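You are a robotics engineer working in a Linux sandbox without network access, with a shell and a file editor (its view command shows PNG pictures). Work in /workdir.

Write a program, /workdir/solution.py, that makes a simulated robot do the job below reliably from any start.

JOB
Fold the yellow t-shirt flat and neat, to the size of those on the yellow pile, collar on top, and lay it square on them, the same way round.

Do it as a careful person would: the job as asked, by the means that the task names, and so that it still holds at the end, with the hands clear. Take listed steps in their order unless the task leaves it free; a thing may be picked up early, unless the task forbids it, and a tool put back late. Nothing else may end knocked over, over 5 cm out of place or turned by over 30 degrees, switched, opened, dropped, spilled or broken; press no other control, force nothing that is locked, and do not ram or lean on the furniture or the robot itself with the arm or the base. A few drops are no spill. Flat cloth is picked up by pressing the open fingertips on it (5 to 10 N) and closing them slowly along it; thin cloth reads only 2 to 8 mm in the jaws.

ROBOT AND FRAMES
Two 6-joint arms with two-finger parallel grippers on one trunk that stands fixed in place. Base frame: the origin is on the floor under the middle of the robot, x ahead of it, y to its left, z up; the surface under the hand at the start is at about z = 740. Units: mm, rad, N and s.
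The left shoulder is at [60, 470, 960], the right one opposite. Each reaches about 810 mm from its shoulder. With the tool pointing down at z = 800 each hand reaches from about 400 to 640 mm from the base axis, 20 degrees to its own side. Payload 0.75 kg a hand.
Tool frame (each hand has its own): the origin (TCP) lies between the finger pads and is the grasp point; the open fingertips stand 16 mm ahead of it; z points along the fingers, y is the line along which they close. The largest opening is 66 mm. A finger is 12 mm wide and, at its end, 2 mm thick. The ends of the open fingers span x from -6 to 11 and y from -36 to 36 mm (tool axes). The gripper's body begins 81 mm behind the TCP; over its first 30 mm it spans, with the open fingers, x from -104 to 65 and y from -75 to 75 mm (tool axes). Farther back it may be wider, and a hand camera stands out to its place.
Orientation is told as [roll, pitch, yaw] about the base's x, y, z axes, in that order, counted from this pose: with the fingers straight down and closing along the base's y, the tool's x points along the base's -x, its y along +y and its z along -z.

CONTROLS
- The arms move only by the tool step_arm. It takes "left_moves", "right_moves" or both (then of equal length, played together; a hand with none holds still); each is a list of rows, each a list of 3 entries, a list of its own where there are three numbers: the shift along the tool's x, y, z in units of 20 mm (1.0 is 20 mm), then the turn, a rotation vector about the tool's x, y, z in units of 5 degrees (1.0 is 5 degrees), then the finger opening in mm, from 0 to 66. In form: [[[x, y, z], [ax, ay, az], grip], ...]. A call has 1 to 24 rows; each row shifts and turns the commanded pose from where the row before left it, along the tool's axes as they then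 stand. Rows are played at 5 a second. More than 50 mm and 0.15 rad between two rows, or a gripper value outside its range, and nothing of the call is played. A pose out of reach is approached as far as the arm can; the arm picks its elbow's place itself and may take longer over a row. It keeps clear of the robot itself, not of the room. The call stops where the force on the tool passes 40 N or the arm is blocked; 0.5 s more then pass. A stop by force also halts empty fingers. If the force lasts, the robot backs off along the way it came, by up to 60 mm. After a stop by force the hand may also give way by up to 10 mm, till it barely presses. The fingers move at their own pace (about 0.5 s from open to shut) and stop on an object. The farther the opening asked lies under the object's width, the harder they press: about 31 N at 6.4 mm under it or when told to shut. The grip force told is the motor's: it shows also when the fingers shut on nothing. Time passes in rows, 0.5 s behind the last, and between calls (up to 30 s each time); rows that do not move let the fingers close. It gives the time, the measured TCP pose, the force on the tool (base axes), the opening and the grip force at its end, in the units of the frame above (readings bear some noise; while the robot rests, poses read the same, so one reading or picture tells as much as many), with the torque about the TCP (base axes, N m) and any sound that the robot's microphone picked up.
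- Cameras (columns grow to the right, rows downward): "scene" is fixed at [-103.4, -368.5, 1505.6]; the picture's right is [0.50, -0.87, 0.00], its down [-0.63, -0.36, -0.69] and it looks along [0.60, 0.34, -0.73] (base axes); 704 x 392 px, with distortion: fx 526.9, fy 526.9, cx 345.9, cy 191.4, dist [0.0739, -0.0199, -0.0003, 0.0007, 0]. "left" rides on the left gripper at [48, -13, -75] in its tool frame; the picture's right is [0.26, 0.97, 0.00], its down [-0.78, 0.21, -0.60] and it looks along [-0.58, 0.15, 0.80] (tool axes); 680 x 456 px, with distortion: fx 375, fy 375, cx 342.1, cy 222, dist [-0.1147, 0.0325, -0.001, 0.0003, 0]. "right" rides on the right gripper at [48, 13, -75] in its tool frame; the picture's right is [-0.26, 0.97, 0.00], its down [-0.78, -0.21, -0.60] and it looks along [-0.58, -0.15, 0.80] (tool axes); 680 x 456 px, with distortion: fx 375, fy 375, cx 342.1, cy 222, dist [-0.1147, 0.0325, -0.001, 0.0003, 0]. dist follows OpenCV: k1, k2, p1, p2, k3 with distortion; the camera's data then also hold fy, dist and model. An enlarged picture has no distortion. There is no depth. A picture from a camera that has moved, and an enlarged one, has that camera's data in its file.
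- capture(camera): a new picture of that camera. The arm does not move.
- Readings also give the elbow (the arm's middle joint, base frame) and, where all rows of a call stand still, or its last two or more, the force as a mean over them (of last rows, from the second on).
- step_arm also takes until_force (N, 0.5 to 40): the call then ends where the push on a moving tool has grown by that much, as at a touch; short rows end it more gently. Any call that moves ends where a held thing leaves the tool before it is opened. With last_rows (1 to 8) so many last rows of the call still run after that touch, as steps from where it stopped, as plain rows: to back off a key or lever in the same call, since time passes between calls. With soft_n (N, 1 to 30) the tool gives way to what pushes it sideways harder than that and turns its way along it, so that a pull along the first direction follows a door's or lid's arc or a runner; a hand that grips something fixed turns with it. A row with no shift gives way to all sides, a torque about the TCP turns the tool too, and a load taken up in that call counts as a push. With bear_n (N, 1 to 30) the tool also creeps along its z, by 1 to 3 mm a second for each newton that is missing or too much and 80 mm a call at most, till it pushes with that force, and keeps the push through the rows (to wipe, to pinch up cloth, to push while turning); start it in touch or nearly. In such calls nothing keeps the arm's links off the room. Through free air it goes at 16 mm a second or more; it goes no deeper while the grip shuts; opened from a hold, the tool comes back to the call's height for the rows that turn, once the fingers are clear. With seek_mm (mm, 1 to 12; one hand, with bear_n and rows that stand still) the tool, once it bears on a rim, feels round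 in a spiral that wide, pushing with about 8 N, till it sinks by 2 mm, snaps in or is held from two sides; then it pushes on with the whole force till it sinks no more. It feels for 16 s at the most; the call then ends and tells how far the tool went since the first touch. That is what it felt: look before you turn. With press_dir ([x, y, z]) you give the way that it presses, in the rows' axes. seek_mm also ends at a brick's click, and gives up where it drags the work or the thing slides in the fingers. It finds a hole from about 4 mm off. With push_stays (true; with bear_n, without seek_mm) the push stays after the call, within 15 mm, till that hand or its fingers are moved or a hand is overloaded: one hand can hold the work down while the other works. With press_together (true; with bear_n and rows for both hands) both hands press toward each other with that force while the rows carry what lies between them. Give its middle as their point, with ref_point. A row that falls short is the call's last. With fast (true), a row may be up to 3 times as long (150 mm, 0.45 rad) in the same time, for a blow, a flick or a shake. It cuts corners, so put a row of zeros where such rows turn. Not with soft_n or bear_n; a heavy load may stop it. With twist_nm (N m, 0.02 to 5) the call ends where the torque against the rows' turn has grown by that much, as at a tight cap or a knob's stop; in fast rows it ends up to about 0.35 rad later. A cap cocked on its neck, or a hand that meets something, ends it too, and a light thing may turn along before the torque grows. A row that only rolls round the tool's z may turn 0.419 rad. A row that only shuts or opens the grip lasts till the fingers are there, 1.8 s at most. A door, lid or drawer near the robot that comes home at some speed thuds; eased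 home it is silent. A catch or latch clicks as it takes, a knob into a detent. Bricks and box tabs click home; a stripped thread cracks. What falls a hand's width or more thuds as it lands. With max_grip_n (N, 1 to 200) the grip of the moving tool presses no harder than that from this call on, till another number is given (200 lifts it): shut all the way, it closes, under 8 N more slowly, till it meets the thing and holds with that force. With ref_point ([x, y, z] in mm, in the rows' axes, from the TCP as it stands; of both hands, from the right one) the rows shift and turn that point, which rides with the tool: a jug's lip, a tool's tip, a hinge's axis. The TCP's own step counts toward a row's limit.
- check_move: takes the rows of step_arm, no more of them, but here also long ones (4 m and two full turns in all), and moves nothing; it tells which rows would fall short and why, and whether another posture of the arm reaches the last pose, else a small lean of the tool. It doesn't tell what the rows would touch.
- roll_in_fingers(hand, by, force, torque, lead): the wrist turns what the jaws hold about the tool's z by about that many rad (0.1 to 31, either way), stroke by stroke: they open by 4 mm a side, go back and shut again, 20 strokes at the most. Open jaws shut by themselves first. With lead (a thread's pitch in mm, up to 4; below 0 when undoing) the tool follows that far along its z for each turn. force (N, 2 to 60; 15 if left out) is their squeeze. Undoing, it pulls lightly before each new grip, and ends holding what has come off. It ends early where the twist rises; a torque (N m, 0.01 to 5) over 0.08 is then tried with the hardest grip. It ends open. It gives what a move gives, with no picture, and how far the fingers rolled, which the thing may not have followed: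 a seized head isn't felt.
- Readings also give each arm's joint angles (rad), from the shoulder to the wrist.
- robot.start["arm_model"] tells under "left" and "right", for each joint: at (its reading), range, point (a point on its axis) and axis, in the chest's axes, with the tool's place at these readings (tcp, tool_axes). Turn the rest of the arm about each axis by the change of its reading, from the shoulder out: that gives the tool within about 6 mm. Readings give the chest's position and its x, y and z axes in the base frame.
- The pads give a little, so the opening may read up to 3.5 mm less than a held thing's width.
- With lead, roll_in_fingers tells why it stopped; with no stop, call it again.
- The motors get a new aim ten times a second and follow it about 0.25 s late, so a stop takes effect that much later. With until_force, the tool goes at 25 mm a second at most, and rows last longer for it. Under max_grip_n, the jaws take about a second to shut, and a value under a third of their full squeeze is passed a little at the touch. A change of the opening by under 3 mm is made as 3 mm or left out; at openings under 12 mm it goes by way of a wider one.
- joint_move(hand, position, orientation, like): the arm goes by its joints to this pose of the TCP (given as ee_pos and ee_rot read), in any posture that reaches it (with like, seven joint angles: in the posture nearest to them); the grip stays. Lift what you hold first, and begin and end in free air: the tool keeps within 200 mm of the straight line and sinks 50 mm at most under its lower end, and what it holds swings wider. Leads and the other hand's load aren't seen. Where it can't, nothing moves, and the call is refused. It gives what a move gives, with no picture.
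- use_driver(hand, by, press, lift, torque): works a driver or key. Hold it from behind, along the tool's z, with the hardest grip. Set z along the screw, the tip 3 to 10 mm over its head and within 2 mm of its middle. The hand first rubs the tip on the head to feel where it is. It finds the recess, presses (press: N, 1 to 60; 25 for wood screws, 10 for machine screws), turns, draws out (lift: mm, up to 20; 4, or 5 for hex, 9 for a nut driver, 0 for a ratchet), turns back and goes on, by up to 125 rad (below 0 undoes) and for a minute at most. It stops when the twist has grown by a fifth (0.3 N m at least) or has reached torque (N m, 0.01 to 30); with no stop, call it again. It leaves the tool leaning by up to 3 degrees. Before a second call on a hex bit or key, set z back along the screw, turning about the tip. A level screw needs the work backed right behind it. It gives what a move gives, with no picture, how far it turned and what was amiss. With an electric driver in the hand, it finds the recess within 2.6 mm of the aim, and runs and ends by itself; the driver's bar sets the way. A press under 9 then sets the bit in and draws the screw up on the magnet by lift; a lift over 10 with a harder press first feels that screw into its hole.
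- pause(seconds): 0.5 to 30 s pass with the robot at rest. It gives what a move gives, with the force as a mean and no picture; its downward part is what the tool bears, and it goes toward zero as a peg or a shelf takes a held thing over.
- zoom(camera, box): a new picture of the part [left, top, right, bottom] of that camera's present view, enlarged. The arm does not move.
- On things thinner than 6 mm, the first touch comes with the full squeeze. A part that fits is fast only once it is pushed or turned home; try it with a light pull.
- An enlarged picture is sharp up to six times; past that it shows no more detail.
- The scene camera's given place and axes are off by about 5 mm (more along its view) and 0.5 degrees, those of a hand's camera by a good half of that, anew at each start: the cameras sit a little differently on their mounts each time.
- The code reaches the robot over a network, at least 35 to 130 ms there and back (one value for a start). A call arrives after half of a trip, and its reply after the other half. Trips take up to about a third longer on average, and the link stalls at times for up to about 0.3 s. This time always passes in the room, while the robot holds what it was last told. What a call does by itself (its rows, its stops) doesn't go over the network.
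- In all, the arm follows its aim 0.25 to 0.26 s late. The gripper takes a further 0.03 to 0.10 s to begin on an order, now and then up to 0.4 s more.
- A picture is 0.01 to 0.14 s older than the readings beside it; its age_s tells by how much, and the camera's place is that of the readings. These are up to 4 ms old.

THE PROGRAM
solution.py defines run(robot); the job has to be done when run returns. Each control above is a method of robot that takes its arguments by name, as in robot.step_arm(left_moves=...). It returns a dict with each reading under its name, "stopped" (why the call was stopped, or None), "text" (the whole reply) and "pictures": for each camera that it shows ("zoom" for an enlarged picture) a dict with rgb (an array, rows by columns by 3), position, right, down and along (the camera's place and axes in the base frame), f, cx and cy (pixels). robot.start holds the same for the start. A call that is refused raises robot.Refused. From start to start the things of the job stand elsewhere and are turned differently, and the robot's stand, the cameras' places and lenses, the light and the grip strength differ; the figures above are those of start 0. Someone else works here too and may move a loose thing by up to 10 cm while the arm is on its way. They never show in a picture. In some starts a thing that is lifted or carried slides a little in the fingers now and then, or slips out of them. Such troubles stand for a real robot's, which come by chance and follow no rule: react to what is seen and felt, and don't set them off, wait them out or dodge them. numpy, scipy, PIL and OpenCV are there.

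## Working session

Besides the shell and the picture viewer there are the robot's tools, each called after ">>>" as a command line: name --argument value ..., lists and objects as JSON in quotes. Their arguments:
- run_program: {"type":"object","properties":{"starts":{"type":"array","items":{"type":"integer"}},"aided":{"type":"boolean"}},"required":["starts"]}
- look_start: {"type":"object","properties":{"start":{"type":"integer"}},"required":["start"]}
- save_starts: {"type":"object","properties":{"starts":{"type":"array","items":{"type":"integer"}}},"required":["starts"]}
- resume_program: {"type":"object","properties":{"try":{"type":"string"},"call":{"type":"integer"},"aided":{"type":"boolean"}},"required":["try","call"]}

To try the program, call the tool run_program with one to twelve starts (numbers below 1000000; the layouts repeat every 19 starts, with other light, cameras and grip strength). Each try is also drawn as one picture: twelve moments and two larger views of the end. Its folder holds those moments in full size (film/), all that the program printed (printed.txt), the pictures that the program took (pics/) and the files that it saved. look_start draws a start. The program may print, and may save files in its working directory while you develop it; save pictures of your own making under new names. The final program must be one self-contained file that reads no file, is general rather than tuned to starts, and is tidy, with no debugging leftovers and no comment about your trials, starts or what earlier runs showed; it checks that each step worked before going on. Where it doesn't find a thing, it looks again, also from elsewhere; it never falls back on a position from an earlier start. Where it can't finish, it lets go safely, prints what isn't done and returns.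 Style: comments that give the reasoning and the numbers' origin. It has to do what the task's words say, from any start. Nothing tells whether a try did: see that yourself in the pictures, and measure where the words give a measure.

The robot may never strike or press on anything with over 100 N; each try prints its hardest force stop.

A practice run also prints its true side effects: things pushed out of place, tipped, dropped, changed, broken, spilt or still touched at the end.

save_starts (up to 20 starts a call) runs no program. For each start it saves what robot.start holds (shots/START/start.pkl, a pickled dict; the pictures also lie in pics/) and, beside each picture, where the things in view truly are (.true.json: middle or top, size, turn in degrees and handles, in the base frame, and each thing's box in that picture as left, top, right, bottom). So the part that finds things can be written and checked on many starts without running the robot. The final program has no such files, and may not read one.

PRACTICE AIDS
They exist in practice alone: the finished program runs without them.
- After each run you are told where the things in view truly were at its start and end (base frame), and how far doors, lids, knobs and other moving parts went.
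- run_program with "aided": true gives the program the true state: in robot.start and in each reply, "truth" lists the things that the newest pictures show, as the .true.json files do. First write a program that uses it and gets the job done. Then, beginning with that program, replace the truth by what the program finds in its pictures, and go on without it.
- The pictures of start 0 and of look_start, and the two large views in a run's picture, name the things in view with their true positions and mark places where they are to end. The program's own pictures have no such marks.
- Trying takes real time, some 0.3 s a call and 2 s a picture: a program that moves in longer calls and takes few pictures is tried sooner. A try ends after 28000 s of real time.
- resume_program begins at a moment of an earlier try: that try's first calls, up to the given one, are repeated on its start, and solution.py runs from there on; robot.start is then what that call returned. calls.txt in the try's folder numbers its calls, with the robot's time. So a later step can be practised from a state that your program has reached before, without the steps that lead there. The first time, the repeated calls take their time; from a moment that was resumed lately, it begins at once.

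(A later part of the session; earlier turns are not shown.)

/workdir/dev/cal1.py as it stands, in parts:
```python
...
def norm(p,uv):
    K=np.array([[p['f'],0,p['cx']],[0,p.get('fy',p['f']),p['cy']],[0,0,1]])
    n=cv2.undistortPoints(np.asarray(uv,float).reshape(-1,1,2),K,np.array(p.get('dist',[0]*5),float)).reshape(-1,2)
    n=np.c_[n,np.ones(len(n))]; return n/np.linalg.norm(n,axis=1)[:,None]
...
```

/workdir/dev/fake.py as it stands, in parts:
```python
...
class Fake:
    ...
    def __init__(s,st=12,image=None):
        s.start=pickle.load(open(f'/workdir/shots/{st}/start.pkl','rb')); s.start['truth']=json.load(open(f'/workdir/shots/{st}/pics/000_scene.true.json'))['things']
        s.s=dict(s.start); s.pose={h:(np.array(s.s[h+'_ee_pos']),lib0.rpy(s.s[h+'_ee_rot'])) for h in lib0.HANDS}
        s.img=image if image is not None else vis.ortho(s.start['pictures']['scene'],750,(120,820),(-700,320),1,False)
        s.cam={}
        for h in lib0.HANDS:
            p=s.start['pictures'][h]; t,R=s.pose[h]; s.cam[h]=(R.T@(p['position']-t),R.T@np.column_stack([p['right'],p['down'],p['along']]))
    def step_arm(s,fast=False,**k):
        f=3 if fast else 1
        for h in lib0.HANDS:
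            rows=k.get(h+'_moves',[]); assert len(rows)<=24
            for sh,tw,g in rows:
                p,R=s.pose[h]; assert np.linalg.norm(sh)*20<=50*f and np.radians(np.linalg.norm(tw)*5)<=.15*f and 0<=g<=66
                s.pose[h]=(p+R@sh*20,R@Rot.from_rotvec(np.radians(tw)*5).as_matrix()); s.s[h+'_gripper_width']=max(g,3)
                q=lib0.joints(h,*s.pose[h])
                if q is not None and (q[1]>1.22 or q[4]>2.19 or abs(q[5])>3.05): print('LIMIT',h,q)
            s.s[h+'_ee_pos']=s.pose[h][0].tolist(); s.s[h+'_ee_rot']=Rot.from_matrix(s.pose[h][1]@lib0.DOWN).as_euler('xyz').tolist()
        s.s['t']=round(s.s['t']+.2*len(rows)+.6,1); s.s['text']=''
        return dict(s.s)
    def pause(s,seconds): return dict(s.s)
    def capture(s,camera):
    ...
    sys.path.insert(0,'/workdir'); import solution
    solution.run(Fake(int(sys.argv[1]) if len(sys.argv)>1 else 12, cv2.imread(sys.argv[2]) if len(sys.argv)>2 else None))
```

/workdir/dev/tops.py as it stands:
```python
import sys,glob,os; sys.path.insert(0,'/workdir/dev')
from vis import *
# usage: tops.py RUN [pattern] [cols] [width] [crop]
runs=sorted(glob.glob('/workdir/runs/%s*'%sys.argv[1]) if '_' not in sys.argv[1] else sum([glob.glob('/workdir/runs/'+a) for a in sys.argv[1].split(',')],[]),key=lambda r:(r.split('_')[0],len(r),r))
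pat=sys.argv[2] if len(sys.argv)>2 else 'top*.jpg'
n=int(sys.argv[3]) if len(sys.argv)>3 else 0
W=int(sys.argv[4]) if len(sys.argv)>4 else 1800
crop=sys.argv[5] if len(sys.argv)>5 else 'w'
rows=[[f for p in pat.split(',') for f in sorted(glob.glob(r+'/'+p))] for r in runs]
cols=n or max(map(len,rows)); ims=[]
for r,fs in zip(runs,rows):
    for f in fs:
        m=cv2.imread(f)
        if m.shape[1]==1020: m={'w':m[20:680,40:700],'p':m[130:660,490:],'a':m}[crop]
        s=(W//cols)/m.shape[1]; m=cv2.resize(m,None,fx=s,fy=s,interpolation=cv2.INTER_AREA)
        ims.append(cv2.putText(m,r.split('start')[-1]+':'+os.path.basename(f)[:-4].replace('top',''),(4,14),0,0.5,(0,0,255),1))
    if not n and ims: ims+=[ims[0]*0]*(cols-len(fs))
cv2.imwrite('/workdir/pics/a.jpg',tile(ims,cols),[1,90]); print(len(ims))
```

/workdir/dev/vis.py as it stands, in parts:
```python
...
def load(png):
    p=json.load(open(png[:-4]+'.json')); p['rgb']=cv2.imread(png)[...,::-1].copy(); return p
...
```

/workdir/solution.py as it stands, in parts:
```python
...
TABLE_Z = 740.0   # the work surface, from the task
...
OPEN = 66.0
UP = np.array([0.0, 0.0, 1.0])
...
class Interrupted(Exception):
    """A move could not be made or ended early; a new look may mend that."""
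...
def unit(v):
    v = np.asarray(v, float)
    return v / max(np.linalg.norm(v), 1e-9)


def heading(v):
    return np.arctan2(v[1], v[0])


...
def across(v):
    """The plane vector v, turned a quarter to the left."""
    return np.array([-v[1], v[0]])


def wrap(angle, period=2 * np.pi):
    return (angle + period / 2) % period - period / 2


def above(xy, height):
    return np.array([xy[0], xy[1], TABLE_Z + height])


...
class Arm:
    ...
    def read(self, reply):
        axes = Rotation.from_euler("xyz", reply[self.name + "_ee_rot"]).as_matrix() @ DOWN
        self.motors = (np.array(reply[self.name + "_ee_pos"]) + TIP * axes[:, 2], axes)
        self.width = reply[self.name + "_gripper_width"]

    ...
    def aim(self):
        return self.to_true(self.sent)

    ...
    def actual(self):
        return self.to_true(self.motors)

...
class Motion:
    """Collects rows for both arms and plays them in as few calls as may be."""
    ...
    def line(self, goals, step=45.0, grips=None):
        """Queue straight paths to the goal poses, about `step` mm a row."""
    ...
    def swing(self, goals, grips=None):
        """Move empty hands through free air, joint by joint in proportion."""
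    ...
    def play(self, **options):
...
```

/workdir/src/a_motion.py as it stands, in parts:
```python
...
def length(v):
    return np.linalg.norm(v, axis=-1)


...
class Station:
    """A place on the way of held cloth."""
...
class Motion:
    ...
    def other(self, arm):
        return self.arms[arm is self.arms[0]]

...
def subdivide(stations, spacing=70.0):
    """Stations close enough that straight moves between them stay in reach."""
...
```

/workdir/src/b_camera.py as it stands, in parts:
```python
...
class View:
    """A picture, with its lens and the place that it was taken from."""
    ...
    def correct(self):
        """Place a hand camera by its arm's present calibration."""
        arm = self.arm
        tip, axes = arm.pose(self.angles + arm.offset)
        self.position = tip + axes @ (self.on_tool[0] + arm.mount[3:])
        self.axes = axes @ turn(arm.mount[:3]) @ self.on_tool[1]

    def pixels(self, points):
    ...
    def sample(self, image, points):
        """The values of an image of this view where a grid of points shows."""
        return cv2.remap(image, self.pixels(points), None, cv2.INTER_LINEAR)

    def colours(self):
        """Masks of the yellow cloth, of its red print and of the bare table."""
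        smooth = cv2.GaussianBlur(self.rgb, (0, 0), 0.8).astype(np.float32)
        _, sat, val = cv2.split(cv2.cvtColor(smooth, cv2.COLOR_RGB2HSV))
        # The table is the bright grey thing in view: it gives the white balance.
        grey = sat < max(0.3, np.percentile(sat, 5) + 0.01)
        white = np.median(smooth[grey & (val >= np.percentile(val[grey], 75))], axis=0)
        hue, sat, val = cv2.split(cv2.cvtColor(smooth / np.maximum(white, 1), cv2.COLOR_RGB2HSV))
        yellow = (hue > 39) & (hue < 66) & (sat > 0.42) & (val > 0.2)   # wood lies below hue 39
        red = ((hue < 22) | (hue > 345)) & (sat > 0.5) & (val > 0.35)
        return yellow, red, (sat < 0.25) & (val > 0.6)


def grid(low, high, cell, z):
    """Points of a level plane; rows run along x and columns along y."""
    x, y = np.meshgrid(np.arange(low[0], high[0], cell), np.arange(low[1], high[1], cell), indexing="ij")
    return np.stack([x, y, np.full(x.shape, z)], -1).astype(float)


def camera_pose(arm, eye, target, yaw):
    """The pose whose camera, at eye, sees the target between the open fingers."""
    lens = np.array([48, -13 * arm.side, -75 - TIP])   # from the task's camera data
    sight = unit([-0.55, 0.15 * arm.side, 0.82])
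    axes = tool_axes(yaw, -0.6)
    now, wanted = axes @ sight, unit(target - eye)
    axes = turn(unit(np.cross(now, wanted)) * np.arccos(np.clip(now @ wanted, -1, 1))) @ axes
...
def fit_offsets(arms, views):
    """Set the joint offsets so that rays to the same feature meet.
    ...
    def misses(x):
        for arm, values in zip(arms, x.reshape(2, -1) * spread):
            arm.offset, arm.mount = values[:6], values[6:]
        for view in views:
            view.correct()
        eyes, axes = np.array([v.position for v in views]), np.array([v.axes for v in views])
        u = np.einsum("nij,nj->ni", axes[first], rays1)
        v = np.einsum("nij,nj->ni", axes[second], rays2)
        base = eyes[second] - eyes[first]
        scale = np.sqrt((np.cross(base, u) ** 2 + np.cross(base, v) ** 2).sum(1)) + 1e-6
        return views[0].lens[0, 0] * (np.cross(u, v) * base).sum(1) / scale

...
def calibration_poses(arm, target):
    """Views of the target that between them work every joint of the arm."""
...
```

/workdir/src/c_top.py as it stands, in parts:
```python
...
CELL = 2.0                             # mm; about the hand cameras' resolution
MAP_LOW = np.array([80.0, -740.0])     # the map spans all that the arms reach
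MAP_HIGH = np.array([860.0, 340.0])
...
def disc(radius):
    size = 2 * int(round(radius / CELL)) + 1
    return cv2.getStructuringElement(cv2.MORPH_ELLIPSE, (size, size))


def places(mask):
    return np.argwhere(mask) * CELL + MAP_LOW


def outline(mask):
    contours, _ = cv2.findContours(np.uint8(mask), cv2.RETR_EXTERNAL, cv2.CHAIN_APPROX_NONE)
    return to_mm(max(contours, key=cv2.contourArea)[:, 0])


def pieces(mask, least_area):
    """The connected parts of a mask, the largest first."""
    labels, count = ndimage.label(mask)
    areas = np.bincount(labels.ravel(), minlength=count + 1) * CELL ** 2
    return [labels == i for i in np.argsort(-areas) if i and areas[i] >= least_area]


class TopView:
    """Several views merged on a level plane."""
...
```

```bash
cd /workdir && python3 - <<'E'
import re
s=open('src/b_camera.py').read()
s=s.replace('''        for view in views:
            view.correct()
        eyes, axes = np.array([v.position for v in views]), np.array([v.axes for v in views])
''','''        for view in views:
            view.correct()
        eyes, axes = np.array([v.position for v in views]), np.array([v.axes for v in views])
''')
open('src/b_camera.py','w').write(s)
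s=open('src/c_top.py').read()
s+='''
    def table_edges(self):
        """The table's near x and left y, from where it ends in the picture."""
        surface = pieces(cv2.morphologyEx(np.uint8(self.table | self.cloth), cv2.MORPH_OPEN, disc(6)), 0)[0]
        x, y = places(surface).T
        near = [x[y == column].min() for column in np.arange(-200, 121, 20) if np.any(y == column)]
        left = [y[x == row].max() for row in np.arange(340, 641, 20) if np.any(x == row)]
        return np.median(near), np.percentile(left, 20)

    def relief(self, mask):
        """Heights of the cloth: at each cell, where the views' weave agrees best."""
        rows, columns = ndimage.find_objects(cv2.dilate(np.uint8(mask), disc(10)))[0]
        points = grid(MAP_LOW, MAP_HIGH, CELL, TABLE_Z)[rows, columns]
        weaves = [view.weave() for view in self.views]
        levels, scores = np.arange(-15.0, 100.0, 3.0), []
        for level in levels:
            seen = np.array([view.sample(weave, points + level * UP) for view, weave in zip(self.views, weaves)])
            pairs = cv2.GaussianBlur(seen.sum(0) ** 2 - (seen ** 2).sum(0), (0, 0), 3)
            scores.append(pairs[..., 0] / (pairs[..., 1] + 0.5))
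        scores = np.array(scores)
        peak = np.clip(scores.argmax(0), 1, len(levels) - 2)
        below, top, over = (np.take_along_axis(scores, peak[None] + i, 0)[0] for i in (-1, 0, 1))
        fine = np.clip((over - below) / (2 * np.maximum(2 * top - below - over, 1e-6)), -1, 1)
        # Cells without a clear match take the height of the nearest that has one.
        nearest = ndimage.distance_transform_edt(top < 0.17, return_distances=False, return_indices=True)
        heights = np.zeros(mask.shape, np.float32)
        heights[rows, columns] = ndimage.median_filter((levels[peak] + 3 * fine)[tuple(nearest)], 7)
        return heights * mask
'''
open('src/c_top.py','w').write(s)
s=open('src/b_camera.py').read()
s=s.replace('''        return yellow, red, (sat < 0.25) & (val > 0.6)
''','''        return yellow, red, (sat < 0.25) & (val > 0.6)

    def weave(self):
        """The cloth's fine pattern at an even contrast, stacked on its mask."""
        yellow, red, _ = self.colours()
        mask = cv2.morphologyEx(np.float32(yellow | red), cv2.MORPH_CLOSE, np.ones((9, 9)))
        mask = cv2.erode(mask, np.ones((3, 3)))

        def blur(image, sigma):
            return cv2.GaussianBlur(image * mask, (0, 0), sigma) / (cv2.GaussianBlur(mask, (0, 0), sigma) + 1e-6)

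        light = np.log(np.float32(self.rgb[..., :2]).mean(2) + 5)
        detail = blur(light, 0.7) - blur(light, 2.5)
        return np.dstack([mask * detail / np.sqrt(blur(detail ** 2, 2.5) + 1e-6), mask])
''')
open('src/b_camera.py','w').write(s)
E
cat > src/e_work.py <<'E'


# ------------------------------------------------------------------ skills

@dataclass
class Grab:
    """Where a hand pinches the cloth, and the line along which it closes."""

    spot: np.ndarray
    closing: np.ndarray
    opening: float = 34.0
    height: float = 0.0   # of the firm ground under the cloth, over the table


class Worker:
    """What the robot can do: look, calibrate itself and move cloth."""

    PRESS = 8.0   # mm of command below the ground; the soft arm makes 5 to 10 N of it

    def __init__(self, robot):
        self.robot = robot
        self.motion = Motion(robot)
        self.room = self.motion.room
        self.arms = self.left, self.right = self.motion.arms

    def view(self, arm):
        return View(self.robot.capture(camera=arm.name)["pictures"][arm.name], arm)

    def views_from(self, stops):
        """Pictures straight down; each stop maps arms to their camera's (x, y, height)."""
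        views = []
        for stop in stops:
            self.motion.swing({arm: camera_pose(arm, above((x, y), height), above((x, y - 15 * arm.side), 0),
                                                np.pi + 0.25 * arm.side)
                               for arm, (x, y, height) in stop.items()}, dict.fromkeys(stop, OPEN))
            views += [self.view(arm) for arm in stop]
        return views

    def look(self):
        """Four views of the table's middle, so that the fingers hide nothing."""
        return TopView(self.views_from([{arm: (x, y * arm.side - 30, 520) for arm in self.arms}
                                        for x, y in ((500, 125), (400, 190))]))

    def calibrate(self, target, views):
        """Find how far the joints truly stand from their readings."""
        views = list(views)
        for arm in self.arms:
            for pose in calibration_poses(arm, target):
                self.motion.swing({arm: pose, self.motion.other(arm): self.motion.other(arm).rest})
                views.append(self.view(arm))
        return fit_offsets(self.arms, views)

    def plan(self, arms, grabs, way):
        start = [Station([(*grab.spot, grab.height + lift) for grab in grabs], care=care, step=15)
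                 for lift, care in ((0, 0.6), (15, 0.1))]
        stations = subdivide(start + way)
        poses, cost = self.motion.plan(arms, [grab.closing for grab in grabs], stations)
        return stations, poses, cost

    def move_cloth(self, arms, grabs, way):
        """Pinch, carry along the way's stations and let go at the last."""
        stations, poses, _ = self.plan(arms, grabs, way)
        rows = [row for first, last, station in zip(poses[1:], poses[2:], stations[2:])
                for row in self.motion.line(first, last, 0, station.step, fast=station.step > 50)]
        try:
            self.pinch(poses[0], {arm: grab.opening for arm, grab in zip(arms, grabs)})
            self.motion.play(self.motion.line(poses[0], poses[1], 0, 8))
            self.check_hold(arms, "missed")
            self.motion.play(rows, fast=any(station.step > 50 for station in stations))
            self.check_hold(arms, "lost")
        finally:
            self.let_go(arms)

    @staticmethod
    def check_hold(arms, verb):
        for arm in arms:
            if not arm.holds:
                raise Interrupted(f"the {arm.name} hand {verb} the cloth")

    def pinch(self, poses, openings):
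        motion = self.motion
        trim = dict.fromkeys(poses, 0)

        def row(height, share=1.0):
            return {arm: ((tip + trim[arm] + height * UP, axes), share * openings[arm])
                    for arm, (tip, axes) in poses.items()}

        motion.swing({arm: row(80)[arm][0] if arm in poses else arm.rest for arm in self.arms}, openings)
        motion.play([row(50), row(25)])
        trim = {arm: (arm.aim[0] - arm.actual[0]) * [1, 1, 0] for arm in poses}   # what friction holds back
        motion.play([row(10), row(0), row(-self.PRESS)])
        # Close in six slow steps. A row that stood quite still would wait for the fingers.
        motion.play([row(1.5 * (i % 2) - self.PRESS, 1 - i / 6) for i in range(1, 7)]
                    + [row(2 - self.PRESS, 0), row(4 - self.PRESS, 0)])

    def let_go(self, arms):
        """Open a little and draw the fingers out of the cloth along themselves."""
        def row(back, up, opening):
            return {arm: ((arm.aim[0] - back * arm.aim[1][:, 2] + up * UP, arm.aim[1]), opening) for arm in arms}

        self.motion.play([row(0, 2, 22), row(0, 4, 22), row(0, 6, 22), row(12, 10, 22), row(25, 20, 30),
                          row(30, 55, 30), row(35, 80, 30)])
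E
cat > dev/dbg.py <<'E'

# ---- development only
import pickle, time, traceback
LOGF=None
def log(*a):
    global LOGF
    if LOGF is None: LOGF=open('log.txt','w')
    with np.printoptions(precision=1,suppress=True,legacy='1.25'): print(*a,file=LOGF,flush=True)
class Spy:
    def __init__(s,robot):
        s.r=robot; s.start=robot.start; s.Refused=robot.Refused; s.t0=time.time(); s.truth=None; s.pile=None; s.motion=None; s.note(robot.start); s.n=0
        if 'arm_model' not in s.start:
            s.start=dict(robot.pause(seconds=0.5) if 'left_ee_pos' not in s.start else s.start)
            s.start['arm_model']={h:{'point':[[60,470*g,0]]*3+[[60,470*g,305.9]]*2+[[360,470*g,305.9]]*2,'tcp':[559.8,470*g,305.9]} for h,g in(('left',1),('right',-1))}
    def note(s,r):
        for t in r.get('truth') or []:
            if t['name']=='yellow t-shirt': s.truth=t
            if t['name'].startswith('folded'): s.pile=t
    def __getattr__(s,name):
        def f(**k):
            s.n+=1
            try: r=getattr(s.r,name)(**k)
            except s.Refused as e: log(f'  #{s.n} REFUSED',e); raise
            s.note(r)
            if 'left_ee_pos' in r:
                s.last=r; txt=f"  #{s.n} rows {len(k.get('left_moves',[]))} t {r['t']} real {time.time()-s.t0:.0f}"
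                for a in s.motion.arms if s.motion else []:
                    a.read(r); e=a.motors[0]-a.sent[0]
                    txt+=' | %s at %s err %s F %s w %s'%(a.name[0],a.actual[0].round().astype(int),e.round().astype(int),np.round(r[a.name+'_force']).astype(int),a.width)
                log(txt)
                for l in r['text'].split('\n'):
                    if l and not l.startswith(('t:','left_','right_','chest','left joints allow','right joints allow')): log('     >',l)
            return r
        return f
    def tell(s,tag=''):
        if s.truth: log('TRUTH',tag,{k:v for k,v in s.truth.items() if k not in('name','box')})
def mosaic(views,height=3.0,low=(120,-700),high=(820,320),cell=1.0,centre=None):
    pts=grid(low,high,cell,TABLE_Z); pts[...,2]+=height; acc=np.zeros(pts.shape,np.float32); W=np.zeros(pts.shape[:2],np.float32)
    for v in views:
        y,r,t=v.colours(); m=cv2.morphologyEx(np.uint8(y|r|t),cv2.MORPH_CLOSE,np.ones((25,25)))
        m[[0,-1]]=0; m[:,[0,-1]]=0
        px=v.pixels(pts); w=cv2.remap(np.minimum(cv2.distanceTransform(m,cv2.DIST_L2,3),25)/25+0.02,px,None,1)**4
        d=np.float32(v.position-pts); w=w*(d[...,2]/np.linalg.norm(d,axis=-1))**12*(1 if v.arm else 0.02)
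        acc+=w[...,None]*cv2.remap(v.rgb,px,None,1); W+=w
    return np.uint8(acc/np.maximum(W,1e-20)[...,None])
NSAVE=[0]; LAST={}
PX=lambda p:np.int32(np.round((np.asarray(p,float)[...,:2]-[120,-700])[...,::-1]))
def save_top(top,tag,lines=(),dots=(),height=3.0,relief=None):
    NSAVE[0]+=1; LAST['name']=f'top{NSAVE[0]:02d}_{tag}.jpg'; LAST['im']=np.ascontiguousarray(mosaic(top.views,height)[...,::-1])
    draw(lines,dots); dump_views(top.views,f'views{NSAVE[0]:02d}')
    if relief is not None:
        im=cv2.applyColorMap(np.uint8(np.clip((relief+5)/55,0,1)*255),cv2.COLORMAP_TURBO); im[relief==0]=200
        cv2.imwrite(f'rel{NSAVE[0]:02d}.jpg',cv2.resize(im,None,fx=2,fy=2)[40:740,40:1060][::-1,::-1])
def draw(lines=(),dots=(),colour=(255,0,0),closed=True,thick=1):
    if not LAST: return
    for l in lines: cv2.polylines(LAST['im'],[PX(l)],closed,colour,thick)
    for d in dots: cv2.circle(LAST['im'],tuple(PX(d).tolist()),4,(255,0,255),-1)
    cv2.imwrite(LAST['name'],LAST['im'][::-1,::-1],[1,92])
def dump_views(views,name):
    pickle.dump([dict({k:x for k,x in v.__dict__.items() if k not in('masks',)},arm=v.arm.name if v.arm else None,rgb=cv2.imencode('.jpg',v.rgb,[1,97])[1]) for v in views],open(name+'.pkl','wb'))
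_move=Worker.move_cloth
def _m(self,arms,grabs,way,*a,**k):
    log('MOVE',[x.name for x in arms],[(g.spot,np.degrees(heading(g.closing)).round()) for g in grabs],'to',np.array(way[-1].tips).round().tolist())
    draw([[g.spot-g.opening/2*unit(g.closing),g.spot+g.opening/2*unit(g.closing)] for g in grabs],colour=(0,120,0),thick=2)
    return _move(self,arms,grabs,way,*a,**k)
Worker.move_cloth=_m
_plan=Motion.plan
def _p(self,arms,closings,stations):
    t=time.process_time(); poses,cost=_plan(self,arms,closings,stations)
    log('  plan cost %.2f cpu %.1f'%(cost,time.process_time()-t),[(a.name[0],'off',np.degrees(wrap(heading(poses[0][a][1][:,1])-heading(c),np.pi)).round(),'z0',poses[0][a][1][:2,2],'z1',poses[-1][a][1][:2,2]) for a,c in zip(arms,closings)])
    return poses,cost
Motion.plan=_p
E
python3 - <<'E'
import pickle
d={round(float(pickle.load(open(f'/workdir/shots/{s}/start.pkl','rb'))['pictures']['scene']['position'][1]),1):s for s in range(20)}
open('/workdir/dev/which.py','w').write(f'''
def which(robot):
    d={d}
    y=robot.start['pictures']['scene']['position'][1]; return d[min(d,key=lambda k:abs(k-y))]
''')
print(d)
E
cat > dev/e2.py <<'E'

def shirt_mask(W,top):
    c=[m for m in pieces(top.cloth,8000) if -270<places(m)[:,1].mean()<W.room.left-20]
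    return c[0]
def look(W,tag):
    top=W.look(); m=shirt_mask(W,top); H=top.relief(m)
    log('LOOK',NSAVE[0]+1,tag,'area',m.sum()*4,'red',(top.red&m).sum()*4,'H',np.percentile(H[m],[5,25,50,75,95]),'call',W.robot.n)
    save_top(top,tag,[outline(m)],W.robot.truth['own_corners'] if W.robot.truth else (),relief=H); W.robot.tell(tag)
    return top,m
def tip_grab(m,xy,depth=14):
    P=places(m); inward=unit(P[length(P-xy)<40].mean(0)-xy)
    return Grab(xy+inward*depth,across(inward))
def spread(W,grabs,sense,H,fling,y0=-45,extra=1.02):
    d=grabs[0].spot-grabs[1].spot; span=length(d); rot=np.pi/2-heading(d); mid=(grabs[0].spot+grabs[1].spot)/2
    near=max(290,W.room.near+45); far=620
    end,turn_=(far,near) if sense>0 else (near,far-20)
    def st(x,h,**k): return Station([(x,y0+s*span*extra/2,h) for s in(1,-1)],rot,**k)
    way=[Station([(*g.spot,90) for g in grabs]),st(end-sense*30,H),st(turn_,H,step=100 if fling else 45),
         st(turn_+sense*150,110,step=100 if fling else 45),st(end-sense*70,35,step=60 if fling else 40),st(end,10,lean=(-sense*0.4,0),care=0.6,step=30)]
    W.move_cloth(W.arms,grabs,way)
def run(robot):
    n=which(robot); robot=Spy(robot); W=Worker(robot); robot.motion=M=W.motion; L,R=W.arms
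    try:
        top=W.look()
        c=np.mean([places(shirt_mask(W,TopView([v],30))).mean(0) for v in top.views[2:]],axis=0)
        t=time.process_time(); q=W.calibrate(above(c,22),top.views); log('cal',q,time.process_time()-t,[(np.degrees(a.offset),a.mount[3:]) for a in W.arms])
        pickle.dump([(a.offset,a.mount) for a in W.arms],open('offsets.pkl','wb'))
        top,m=look(W,'heap'); W.room.near,W.room.left=top.table_edges(); log(W.room)
        O=outline(m); g=tip_grab(m,O[np.argmax(length(O-places(m).mean(0))+0.3*O[:,0])])
        x0=max(300,W.room.near+50); a0=heading(g.spot-places(m).mean(0)); tw=wrap(np.radians(-55)-a0)
        W.move_cloth([R],[g],[Station([(*g.spot,300)]),Station([(x0,130,470)],tw/2),Station([(x0/2+290,-60,210)],tw),Station([(580,-220,12)],tw)])
        top,m=look(W,'drag'); O=outline(m)
        head=O[np.argmax(O@unit([310,-360]))]; tail=O[np.argmax(length(O-head))]
        fling=n%2==0; k=(0.6,1.6)[n//2%2]; log('variant',fling,k)
        spread(W,[tip_grab(m,tail),tip_grab(m,head)],1,340,fling)
        for sense in(-1,1,-1):
            top,m=look(W,'lay'); O=outline(m)
            spread(W,[tip_grab(m,O[np.argmax(O@[sense,s])]) for s in(1,-k)],sense,380,fling,extra=1.0)
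        look(W,'end')
    except Exception: log(traceback.format_exc()); print(traceback.format_exc()[-200:])
E
cat > mk.sh <<'E'
#!/bin/sh
cd /workdir && cat src/*.py dev/dbg.py dev/which.py "$@" > solution.py
E
chmod +x mk.sh; ./mk.sh dev/e2.py; time python3 dev/fake.py 12 /workdir/runs/007_start12/top03_lay.jpg; grep -v '^  #' /tmp/fk/log.txt | cut -c1-250
```

```text
{-368.5: 0, -328.9: 1, -452.8: 2, -121.1: 3, -415.4: 4, -141.7: 5, 292.6: 6, -409.7: 7, -449.2: 8, -422.5: 9, -449.1: 10, 220.1: 11, 283.3: 12, -434.8: 13, -461.1: 14, 169.0: 15, 226.1: 16, -162.0: 17, -39.3: 18, 364.4: 19}
^^
  File "/workdir/solution.py", line 374, in plan_hand
    raise Unreachable(f"the {arm.name} hand cannot follow the cloth's way")
solution.Unreachable: the right hand cannot follow the cloth's way

cal 0.9995768986672308 8.675592467 [(array([-0.,  0., -0.,  0., -0., -0.]), array([ 0., -0.,  0.])), (array([ 0.,  0., -0.,  0.,  0., -0.]), array([-0., -0., -0.]))]
LOOK 1 heap area 93152 red 2728 H [4.7 5.  5.1 5.1 5.2] call 44
TRUTH heap {'centre': [363.0, -113.0, 762.0], 'corners': [[473.0, -98.0, 751.0], [325.0, 10.0, 745.0], [251.0, -115.0, 755.0], [353.0, -208.0, 757.0]], 'top_z': 805.0, 'own_corners': [[310.0, -129.0, 743.0], [368.0, -108.0, 742.0], [387.0, -179.0, 74
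Room(near=176.0, left=244.0, right=-580.0)
MOVE ['right'] [(array([616.5, 174.2]), -33.0)] to [[580, -220, 12]]
Traceback (most recent call last):
  File "/workdir/solution.py", line 851, in run
    W.move_cloth([R],[g],[Station([(*g.spot,300)]),Station([(x0,130,470)],tw/2),Station([(x0/2+290,-60,210)],tw),Station([(580,-220,12)],tw)])
    ~~~~~~~~~~~~^^^^^^^^^^^^^^^^^^^^^^^^^^^^^^^^^^^^^^^^^^^^^^^^^^^^^^^^^^^^^^^^^^^^^^^^^^^^^^^^^^^^^^^^^^^^^^^^^^^^^^^^^^^^^^^^^^^^^^^^^^^^^^
  File "/workdir/solution.py", line 809, in _m
    return _move(self,arms,grabs,way,*a,**k)
  File "/workdir/solution.py", line 704, in move_cloth
    stations, poses, _ = self.plan(arms, grabs, way)
                         ~~~~~~~~~^^^^^^^^^^^^^^^^^^
  File "/workdir/solution.py", line 699, in plan
    poses, cost = self.motion.plan(arms, [grab.closing for grab in grabs], stations)
                  ~~~~~~~~~~~~~~~~^^^^^^^^^^^^^^^^^^^^^^^^^^^^^^^^^^^^^^^^^^^^^^^^^^
  File "/workdir/solution.py", line 813, in _p
    t=time.process_time(); poses,cost=_plan(self,arms,closings,stations)
                                      ~~~~~^^^^^^^^^^^^^^^^^^^^^^^^^^^^^
  File "/workdir/solution.py", line 330, in plan
    costs[arm], plans[arm] = self.plan_hand(arm, tips[:, i], closings[i], stations, balls[self.other(arm)])
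                             ~~~~~~~~~~~~~~^^^^^^^^^^^^^^^^^^^^^^^^^^^^^^^^^^^^^^^^^^^^^^^^^^^^^^^^^^^^^^^^
  File "/workdir/solution.py", line 374, in plan_hand
    raise Unreachable(f"the {arm.name} hand cannot follow the cloth's way")
solution.Unreachable: the right hand cannot follow the cloth's way

real	0m7.827s
user	0m10.232s
sys	0m0.648s
```

```bash
cd /workdir && python3 - <<'E'
s=open('dev/fake.py').read()
s=s.replace("s.img=image if image is not None else","s.imgs=image or []; s.shut=False; s.img=s.imgs.pop(0) if image else")
s=s.replace("        s.s['t']=round","        shut=min(s.s[h+'_gripper_width'] for h in lib0.HANDS)<=3\n        if s.shut and not shut and s.imgs: s.img=s.imgs.pop(0)\n        s.shut=shut\n        s.s['t']=round")
s=s.replace("cv2.imread(sys.argv[2]) if len(sys.argv)>2 else None","[cv2.imread(os.path.join('/workdir',f)) for f in sys.argv[2:]]")
open('dev/fake.py','w').write(s)
E
time python3 dev/fake.py 12 runs/007_start12/top0[123]*.jpg; grep -v '^  #' /tmp/fk/log.txt | grep -v TRUTH| cut -c1-250
```

```text
cal 0.9993576017130621 7.991539058999999 [(array([ 0.,  0.,  0.,  0., -0.,  0.]), array([ 0.,  0., -0.])), (array([ 0.,  0., -0., -0., -0., -0.]), array([0., 0., 0.]))]
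LOOK 1 heap area 28040 red 224 H [4.7 5.  5.1 5.1 5.2] call 44
Room(near=176.0, left=244.0, right=-580.0)
MOVE ['right'] [(array([ 458.8, -100.8]), -70.0)] to [[580, -220, 12]]
  plan cost 0.65 cpu 0.5 [('r', 'off', -0.0, 'z0', array([-0., -0.]), 'z1', array([0., 0.]))]
LOOK 2 drag area 49756 red 720 H [4.8 5.  5.1 5.1 5.2] call 58
variant True 0.6
MOVE ['left', 'right'] [(array([314.7,  53. ]), 50.0), (array([ 610.6, -185.8]), -126.0)] to [[620.0, 149.0, 10.0], [620.0, -239.0, 10.0]]
  plan cost 1.73 cpu 1.4 [('l', 'off', -0.0, 'z0', array([ 0., -0.]), 'z1', array([ 0.2, -0.3])), ('r', 'off', 0.0, 'z0', array([ 0.4, -0.3]), 'z1', array([0.2, 0. ]))]
LOOK 3 lay area 93176 red 2740 H [4.8 5.1 5.1 5.2 5.3] call 72
MOVE ['left', 'right'] [(array([370.1, 112.9]), 60.0), (array([ 404.1, -178.3]), 134.0)] to [[290.0, 102.0, 10.0], [290.0, -192.0, 10.0]]
  plan cost 0.81 cpu 1.1 [('l', 'off', -0.0, 'z0', array([ 0., -0.]), 'z1', array([0.2, 0. ])), ('r', 'off', -0.0, 'z0', array([-0., -0.]), 'z1', array([ 0.1, -0.1]))]
LOOK 4 lay area 93176 red 2740 H [4.8 5.1 5.1 5.2 5.3] call 85
MOVE ['left', 'right'] [(array([617.5, 172.9]), -37.0), (array([ 625.9, -194.4]), -134.0)] to [[620.0, 139.0, 10.0], [620.0, -229.0, 10.0]]
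  plan cost 2.91 cpu 1.1 [('l', 'off', -30.0, 'z0', array([0.5, 0.2]), 'z1', array([ 0.3, -0.3])), ('r', 'off', 15.0, 'z0', array([ 0.4, -0.2]), 'z1', array([0.1, 0.2]))]
LOOK 5 lay area 93176 red 2740 H [4.8 5.1 5.1 5.2 5.3] call 99
MOVE ['left', 'right'] [(array([370.1, 112.9]), 60.0), (array([ 404.1, -178.3]), 134.0)] to [[290.0, 102.0, 10.0], [290.0, -192.0, 10.0]]
  plan cost 0.81 cpu 1.0 [('l', 'off', -0.0, 'z0', array([ 0., -0.]), 'z1', array([0.2, 0. ])), ('r', 'off', -0.0, 'z0', array([-0., -0.]), 'z1', array([ 0.1, -0.1]))]
LOOK 6 end area 93176 red 2740 H [4.8 5.1 5.1 5.2 5.3] call 112
real	0m18.922s
user	0m20.688s
sys	0m0.812s
```

```bash
cd /workdir && python3 - <<'E'
s=open('dev/e2.py').read()
s=s.replace("    W.move_cloth(W.arms,grabs,way)\n","    try: W.move_cloth(W.arms,grabs,way)\n    except Interrupted as e: log('INTERRUPTED',e)\n")
open('dev/e2.py','w').write(s)
E
./mk.sh dev/e2.py
```

```text
(no output)
```

>>> run_program --starts '[0,1,2,3,4,5,6,7,12,13,14,15]' --aided true

```text
start 0: the program ran to its end; ended at 174 s after 113 calls; force stops 0; side effects: none; picture: runs/008_start0/film.png
truly, at the start (base frame, mm): yellow t-shirt middle [341.0, -113.0, 762.0], its own corners (two of the hem, then the upper outer ends) [[285.0, -116.0, 743.0], [347.0, -109.0, 742.0], [348.0, -183.0, 741.0], [342.0, 10.0, 742.0]], the middle of its top edge [396.0, -97.0, 742.0], 22% lying open; folded yellow t-shirt middle [367.0, -454.0, 771.0], turned -87.0 degrees
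truly, at the end (base frame, mm): yellow t-shirt middle [477.0, -49.0, 744.0], its own corners (two of the hem, then the upper outer ends) [[571.0, 196.0, 749.0], [287.0, 132.0, 743.0], [285.0, -223.0, 743.0], [526.0, -91.0, 741.0]], the middle of its top edge [546.0, -233.0, 742.0], 87% lying open

start 1: the program ran to its end; ended at 5 s after 6 calls; force stops 0; side effects: none; picture: runs/008_start1/film.png
truly, at the start (base frame, mm): yellow t-shirt middle [435.0, -70.0, 762.0], its own corners (two of the hem, then the upper outer ends) [[385.0, -95.0, 743.0], [439.0, -64.0, 742.0], [469.0, -131.0, 741.0], [389.0, 44.0, 741.0]], the middle of its top edge [480.0, -34.0, 742.0], 22% lying open; folded yellow t-shirt middle [511.0, -392.0, 771.0], turned -117.0 degrees; folded yellow t-shirt middle [504.0, -394.0, 750.0], turned -120.0 degrees
truly, at the end (base frame, mm): yellow t-shirt middle [435.0, -70.0, 762.0], its own corners (two of the hem, then the upper outer ends) [[385.0, -95.0, 743.0], [439.0, -64.0, 742.0], [469.0, -131.0, 741.0], [389.0, 44.0, 741.0]], the middle of its top edge [480.0, -34.0, 742.0], 22% lying open; folded yellow t-shirt middle [511.0, -392.0, 771.0], turned -117.0 degrees
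) for v in top.views[2:]],axis=0)
                      ~~~~~~~~~~^^^^^^^^^^^^^^^^^^^
  File "solution.py", line 824, in shirt_mask
    return c[0]
           ~^^^
IndexError: list index out of range

start 2: the program ran to its end; ended at 5 s after 6 calls; force stops 0; side effects: none; picture: runs/008_start2/film.png
truly, at the start (base frame, mm): yellow t-shirt middle [464.0, -106.0, 762.0], its own corners (two of the hem, then the upper outer ends) [[418.0, -136.0, 743.0], [467.0, -100.0, 742.0], [505.0, -163.0, 741.0], [404.0, 2.0, 742.0]], the middle of its top edge [505.0, -65.0, 742.0], 22% lying open; folded yellow t-shirt middle [388.0, -379.0, 771.0], turned -84.0 degrees
truly, at the end (base frame, mm): yellow t-shirt middle [464.0, -106.0, 762.0], its own corners (two of the hem, then the upper outer ends) [[418.0, -136.0, 743.0], [467.0, -100.0, 742.0], [505.0, -163.0, 741.0], [404.0, 2.0, 742.0]], the middle of its top edge [505.0, -65.0, 742.0], 22% lying open; folded yellow t-shirt middle [388.0, -379.0, 771.0], turned -84.0 degrees; folded yellow t-shirt middle [390.0, -384.0, 750.0], turned -86.0 degrees
) for v in top.views[2:]],axis=0)
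                      ~~~~~~~~~~^^^^^^^^^^^^^^^^^^^
  File "solution.py", line 824, in shirt_mask
    return c[0]
           ~^^^
IndexError: list index out of range

start 3: the program ran to its end; ended at 5 s after 6 calls; force stops 0; side effects: none; picture: runs/008_start3/film.png
truly, at the start (base frame, mm): yellow t-shirt middle [363.0, -165.0, 762.0], its own corners (two of the hem, then the upper outer ends) [[325.0, -205.0, 743.0], [365.0, -158.0, 742.0], [417.0, -210.0, 741.0], [280.0, -75.0, 742.0]], the middle of its top edge [393.0, -115.0, 742.0], 22% lying open; folded yellow t-shirt middle [459.0, -454.0, 771.0], turned -123.0 degrees; folded yellow t-shirt middle [452.0, -456.0, 750.0], turned -126.0 degrees
truly, at the end (base frame, mm): yellow t-shirt middle [363.0, -165.0, 762.0], its own corners (two of the hem, then the upper outer ends) [[325.0, -205.0, 743.0], [365.0, -158.0, 742.0], [417.0, -210.0, 741.0], [280.0, -75.0, 742.0]], the middle of its top edge [393.0, -115.0, 742.0], 22% lying open
) for v in top.views[2:]],axis=0)
                      ~~~~~~~~~~^^^^^^^^^^^^^^^^^^^
  File "solution.py", line 824, in shirt_mask
    return c[0]
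           ~^^^
IndexError: list index out of range

start 4: the program ran to its end; ended at 140 s after 98 calls; force stops 0; side effects: none; picture: runs/008_start4/film.png
truly, at the start (base frame, mm): yellow t-shirt middle [336.0, -91.0, 762.0], its own corners (two of the hem, then the upper outer ends) [[282.0, -102.0, 743.0], [342.0, -87.0, 742.0], [353.0, -159.0, 741.0], [322.0, 31.0, 742.0]], the middle of its top edge [389.0, -69.0, 742.0], 22% lying open; folded yellow t-shirt middle [343.0, -504.0, 771.0], turned -70.0 degrees; folded yellow t-shirt middle [346.0, -510.0, 750.0], turned -72.0 degrees
truly, at the end (base frame, mm): yellow t-shirt middle [502.0, -60.0, 750.0], its own corners (two of the hem, then the upper outer ends) [[285.0, -71.0, 750.0], [279.0, 51.0, 742.0], [641.0, 94.0, 741.0], [652.0, -112.0, 771.0]], the middle of its top edge [598.0, -127.0, 742.0], 57% lying open

start 5: the program ran to its end; ended at 5 s after 6 calls; force stops 0; side effects: none; picture: runs/008_start5/film.png
truly, at the start (base frame, mm): yellow t-shirt middle [458.0, -106.0, 762.0], its own corners (two of the hem, then the upper outer ends) [[420.0, -146.0, 743.0], [460.0, -99.0, 742.0], [512.0, -152.0, 741.0], [375.0, -15.0, 742.0]], the middle of its top edge [488.0, -57.0, 742.0], 22% lying open; folded yellow t-shirt middle [522.0, -367.0, 771.0], turned -103.0 degrees; folded yellow t-shirt middle [518.0, -378.0, 750.0], turned -106.0 degrees
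truly, at the end (base frame, mm): yellow t-shirt middle [458.0, -106.0, 762.0], its own corners (two of the hem, then the upper outer ends) [[420.0, -146.0, 743.0], [460.0, -99.0, 742.0], [512.0, -152.0, 741.0], [375.0, -15.0, 742.0]], the middle of its top edge [488.0, -57.0, 742.0], 22% lying open; folded yellow t-shirt middle [522.0, -367.0, 771.0], turned -103.0 degrees
) for v in top.views[2:]],axis=0)
                      ~~~~~~~~~~^^^^^^^^^^^^^^^^^^^
  File "solution.py", line 824, in shirt_mask
    return c[0]
           ~^^^
IndexError: list index out of range

start 6: the program ran to its end; ended at 171 s after 111 calls; force stops 0; side effects: none; picture: runs/008_start6/film.png
truly, at the start (base frame, mm): yellow t-shirt middle [345.0, -165.0, 762.0], its own corners (two of the hem, then the upper outer ends) [[308.0, -206.0, 743.0], [346.0, -158.0, 742.0], [400.0, -208.0, 741.0], [258.0, -77.0, 742.0]], the middle of its top edge [372.0, -114.0, 742.0], 22% lying open; folded yellow t-shirt middle [487.0, -441.0, 771.0], turned -118.0 degrees; folded yellow t-shirt middle [480.0, -443.0, 750.0], turned -120.0 degrees
truly, at the end (base frame, mm): yellow t-shirt middle [408.0, -68.0, 746.0], its own corners (two of the hem, then the upper outer ends) [[537.0, 119.0, 745.0], [309.0, 170.0, 742.0], [439.0, -129.0, 741.0], [586.0, -206.0, 749.0]], the middle of its top edge [327.0, -245.0, 742.0], 73% lying open
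truly, parts that move: fourth bench drawer slides from 0 (shut) to 360 (open) mm: 0 at the start, 0 to 0 on the way, 0 at the end

start 7: the program ran to its end; ended at 160 s after 107 calls; force stops 0; side effects: none; picture: runs/008_start7/film.png
truly, at the start (base frame, mm): yellow t-shirt middle [384.0, -96.0, 762.0], its own corners (two of the hem, then the upper outer ends) [[337.0, -125.0, 743.0], [387.0, -90.0, 742.0], [424.0, -154.0, 741.0], [327.0, 13.0, 742.0]], the middle of its top edge [425.0, -56.0, 742.0], 22% lying open; folded yellow t-shirt middle [462.0, -498.0, 771.0], turned -109.0 degrees; folded yellow t-shirt middle [457.0, -504.0, 750.0], turned -112.0 degrees
truly, at the end (base frame, mm): yellow t-shirt middle [444.0, -74.0, 745.0], its own corners (two of the hem, then the upper outer ends) [[580.0, 154.0, 746.0], [277.0, 139.0, 749.0], [337.0, -210.0, 742.0], [578.0, -143.0, 741.0]], the middle of its top edge [455.0, -267.0, 742.0], 88% lying open

start 12: the program ran to its end; ended at 66 s after 53 calls; force stops 0; side effects: none; picture: runs/008_start12/film.png
truly, at the start (base frame, mm): yellow t-shirt middle [363.0, -113.0, 762.0], its own corners (two of the hem, then the upper outer ends) [[310.0, -129.0, 743.0], [368.0, -108.0, 742.0], [387.0, -179.0, 741.0], [336.0, 7.0, 742.0]], the middle of its top edge [414.0, -85.0, 742.0], 22% lying open; folded yellow t-shirt middle [346.0, -441.0, 771.0], turned -59.0 degrees; folded yellow t-shirt middle [348.0, -452.0, 750.0], turned -62.0 degrees
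truly, at the end (base frame, mm): yellow t-shirt middle [432.0, -68.0, 753.0], its own corners (two of the hem, then the upper outer ends) [[309.0, 63.0, 742.0], [289.0, 40.0, 742.0], [445.0, 28.0, 741.0], [556.0, -52.0, 746.0]], the middle of its top edge [568.0, -189.0, 742.0], 39% lying open
~~~~~~~~^^^^^^^^^^^^^^^^^^^^^^^^^^^^^^^^^^^^^^^^^^^^^^^^^^^^^^^^^^^^^^^^^^^^^^^^
  File "solution.py", line 272, in call
    raise Interrupted(trouble)
<run_path>.Interrupted: a pose was out of reach

start 13: the program ran to its end; ended at 5 s after 6 calls; force stops 0; side effects: none; picture: runs/008_start13/film.png
truly, at the start (base frame, mm): yellow t-shirt middle [472.0, -122.0, 762.0], its own corners (two of the hem, then the upper outer ends) [[429.0, -156.0, 743.0], [475.0, -115.0, 742.0], [519.0, -174.0, 741.0], [402.0, -21.0, 742.0]], the middle of its top edge [508.0, -77.0, 742.0], 22% lying open; folded yellow t-shirt middle [529.0, -413.0, 771.0], turned -101.0 degrees; folded yellow t-shirt middle [526.0, -425.0, 750.0], turned -103.0 degrees
truly, at the end (base frame, mm): yellow t-shirt middle [472.0, -122.0, 762.0], its own corners (two of the hem, then the upper outer ends) [[429.0, -156.0, 743.0], [475.0, -115.0, 742.0], [519.0, -174.0, 741.0], [402.0, -21.0, 742.0]], the middle of its top edge [508.0, -77.0, 742.0], 22% lying open
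) for v in top.views[2:]],axis=0)
                      ~~~~~~~~~~^^^^^^^^^^^^^^^^^^^
  File "solution.py", line 824, in shirt_mask
    return c[0]
           ~^^^
IndexError: list index out of range

start 14: the program ran to its end; ended at 3 s after 1 calls; force stops 0; side effects: none; picture: runs/008_start14/film.png
truly, at the start (base frame, mm): yellow t-shirt middle [439.0, -24.0, 762.0], its own corners (two of the hem, then the upper outer ends) [[384.0, -33.0, 743.0], [444.0, -20.0, 742.0], [453.0, -93.0, 741.0], [429.0, 98.0, 742.0]], the middle of its top edge [493.0, -3.0, 742.0], 22% lying open; folded yellow t-shirt middle [413.0, -460.0, 771.0], turned -84.0 degrees; folded yellow t-shirt middle [415.0, -465.0, 750.0], turned -86.0 degrees
truly, at the end (base frame, mm): yellow t-shirt middle [439.0, -24.0, 762.0], its own corners (two of the hem, then the upper outer ends) [[384.0, -33.0, 743.0], [444.0, -20.0, 742.0], [453.0, -93.0, 741.0], [429.0, 98.0, 742.0]], the middle of its top edge [493.0, -3.0, 742.0], 22% lying open
~~~~~~~~^^^^^^^^^^^^^^^^^^^^^^^^^^^^^^^^^^^^^^^^^^^^^^^^^^^^^^^^^^^^^^^^^^^^^^^^
  File "solution.py", line 272, in call
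    raise Interrupted(trouble)
<run_path>.Interrupted: a pose was out of reach

start 15: the program ran to its end; ended at 5 s after 6 calls; force stops 0; side effects: none; picture: runs/008_start15/film.png
truly, at the start (base frame, mm): yellow t-shirt middle [464.0, -120.0, 762.0], its own corners (two of the hem, then the upper outer ends) [[413.0, -142.0, 743.0], [469.0, -115.0, 742.0], [495.0, -183.0, 741.0], [425.0, -4.0, 742.0]], the middle of its top edge [511.0, -87.0, 742.0], 22% lying open; folded yellow t-shirt middle [484.0, -454.0, 771.0], turned -99.0 degrees; folded yellow t-shirt middle [481.0, -468.0, 750.0], turned -102.0 degrees
truly, at the end (base frame, mm): yellow t-shirt middle [464.0, -120.0, 762.0], its own corners (two of the hem, then the upper outer ends) [[413.0, -142.0, 743.0], [469.0, -115.0, 742.0], [495.0, -183.0, 741.0], [425.0, -4.0, 742.0]], the middle of its top edge [511.0, -87.0, 742.0], 22% lying open
) for v in top.views[2:]],axis=0)
                      ~~~~~~~~~~^^^^^^^^^^^^^^^^^^^
  File "solution.py", line 824, in shirt_mask
    return c[0]
           ~^^^
IndexError: list index out of range
```

```bash
cd /workdir; grep -H '     >\|INTERR\|REFUSED\|Room\|variant' runs/008_*/log.txt | cut -c10-230; python3 dev/tops.py 008_start0,008_start4,008_start6,008_start7 'top0[2-9]*.jpg' 5 1900 w; grep '^  #' runs/008_start0/log.txt | tail -22 | cut -c1-170
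```

```text
start0/log.txt:Room(near=176.0, left=240.0, right=-580.0)
start0/log.txt:variant True 0.6
start12/log.txt:Room(near=176.0, left=244.0, right=-580.0)
start12/log.txt:     > right hand out of reach, approached as far as the arm can: row 7 (row 7: the arm is stretched; short by 10.0 mm and 0.017 rad)
start14/log.txt:     > right hand out of reach, approached as far as the arm can: row 10 (row 10: the arm is stretched; short by 11.0 mm and 0.192 rad)
start4/log.txt:Room(near=172.0, left=188.0, right=-580.0)
start4/log.txt:variant True 0.6
start4/log.txt:INTERRUPTED the left hand cannot follow the cloth's way
start4/log.txt:INTERRUPTED the left hand cannot follow the cloth's way
start6/log.txt:Room(near=176.0, left=200.0, right=-580.0)
start6/log.txt:variant True 1.6
start6/log.txt:INTERRUPTED the left hand missed the cloth
start7/log.txt:Room(near=176.0, left=190.0, right=-580.0)
start7/log.txt:variant False 1.6
start7/log.txt:INTERRUPTED the left hand cannot follow the cloth's way
20
  #80 rows 7 t 117.0 real 310 | l at [283 126 858] err [ 2  3 -6] F [ 1  0 -4] w 30.0 | r at [ 288 -214  856] err [ 1 -6 -8] F [ 1  0 -4] w 30.0
  #81 rows 22 t 122.0 real 313 | l at [ 482  132 1123] err [ 1  0 -3] F [-2  4 -3] w 65.9 | r at [ 501 -165 1144] err [ 0  2 -2] F [-5 -5 -3] w 65.9
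  #84 rows 7 t 124.2 real 317 | l at [ 413  161 1152] err [ 3 -1 -5] F [ 6 -9  6] w 65.9 | r at [ 414 -221 1153] err [ 4  1 -4] F [7 8 6] w 65.9
  #87 rows 11 t 129.4 real 323 | l at [567 175 823] err [0 2 3] F [-10   5   1] w 34.0 | r at [ 619 -201  821] err [ 3 -1  1] F [-13  -9   1] w 34.0
  #88 rows 2 t 130.4 real 325 | l at [570 172 772] err [3 0 7] F [0 0 2] w 34.0 | r at [ 619 -198  770] err [4 1 5] F [0 0 3] w 34.0
  #89 rows 3 t 131.6 real 328 | l at [567 171 744] err [ 4 -1 12] F [-6  3 11] w 34.3 | r at [ 620 -199  745] err [ 8  1 13] F [-5 -3  9] w 33.5
  #90 rows 8 t 133.8 real 338 | l at [568 170 744] err [ 5 -3  8] F [-4  2  8] w 4.9 | r at [ 620 -197  745] err [8 4 9] F [-1  0  7] w 3.2
  #91 rows 2 t 134.8 real 343 | l at [565 171 751] err [-1 -1 -4] F [-5  3 -1] w 4.6 | r at [ 616 -199  749] err [ 0  0 -6] F [-5 -4  0] w 3.2
  #92 rows 24 t 140.3 real 379 | l at [585 140 765] err [-34  -2  16] F [-11   7   2] w 4.3 | r at [ 585 -232  763] err [-36   1  12] F [-12  -5   3] w 3.0
  #93 rows 2 t 141.4 real 385 | l at [622 140 757] err [ 2 -3  7] F [ 1 -1  3] w 4.3 | r at [ 625 -232  755] err [5 0 5] F [3 2 3] w 3.0
  #94 rows 7 t 143.4 real 392 | l at [608 150 845] err [ -3   1 -18] F [ 2 -2 -4] w 30.2 | r at [ 614 -237  844] err [ -2   1 -21] F [ 2  1 -4] w 30.0
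  #95 rows 11 t 146.2 real 393 | l at [ 484  129 1115] err [  3  -3 -11] F [ 2 -3 -1] w 65.9 | r at [ 504 -164 1135] err [  3   3 -11] F [6 5 3] w 65.9
  #98 rows 7 t 148.4 real 397 | l at [ 412  161 1153] err [ 2 -1 -4] F [ 6 -9  5] w 65.9 | r at [ 413 -221 1153] err [ 3  1 -4] F [6 8 6] w 65.9
  #101 rows 9 t 153.3 real 406 | l at [336 114 826] err [ 3 -3  6] F [ 0 -1  4] w 34.0 | r at [ 300 -218  824] err [5 1 4] F [2 1 3] w 34.0
  #102 rows 2 t 154.3 real 407 | l at [338 112 772] err [ 4 -4  7] F [-1  0  3] w 34.0 | r at [ 300 -218  770] err [5 2 5] F [2 1 2] w 34.0
  #103 rows 3 t 155.6 real 410 | l at [335 116 742] err [ 5 -4 10] F [-1  2  9] w 34.0 | r at [ 297 -220  741] err [8 2 9] F [-3 -5 21] w 33.8
  #104 rows 8 t 157.8 real 421 | l at [332 114 742] err [ 2 -6  6] F [-1  0  5] w 3.5 | r at [ 296 -216  741] err [7 6 6] F [ 0  2 11] w 4.6
  #105 rows 2 t 159.3 real 430 | l at [332 119 748] err [-2  3 -7] F [ 0 -1 -4] w 2.4 | r at [ 294 -224  748] err [-1 -4 -7] F [ 0  1 -4] w 4.3
  #106 rows 24 t 164.7 real 455 | l at [294 123 752] err [ 4 -1  2] F [ 3 -4 -1] w 2.4 | r at [ 295 -216  746] err [ 5 -2 -4] F [ 4  6 -4] w 4.3
  #107 rows 7 t 166.7 real 460 | l at [283 128 857] err [ 1  5 -7] F [ 0  1 -4] w 30.2 | r at [ 289 -213  857] err [ 2 -4 -8] F [-1 -1 -4] w 30.2
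  #108 rows 21 t 171.6 real 464 | l at [ 481  132 1129] err [0 0 3] F [-2  2  0] w 65.9 | r at [ 502 -164 1140] err [ 1  3 -7] F [ 0  3 -1] w 65.9
  #111 rows 7 t 173.8 real 467 | l at [ 413  162 1152] err [ 4 -1 -4] F [  7 -10   6] w 65.9 | r at [ 414 -220 1152] err [ 4  2 -5] F [7 8 6] w 65.9
```

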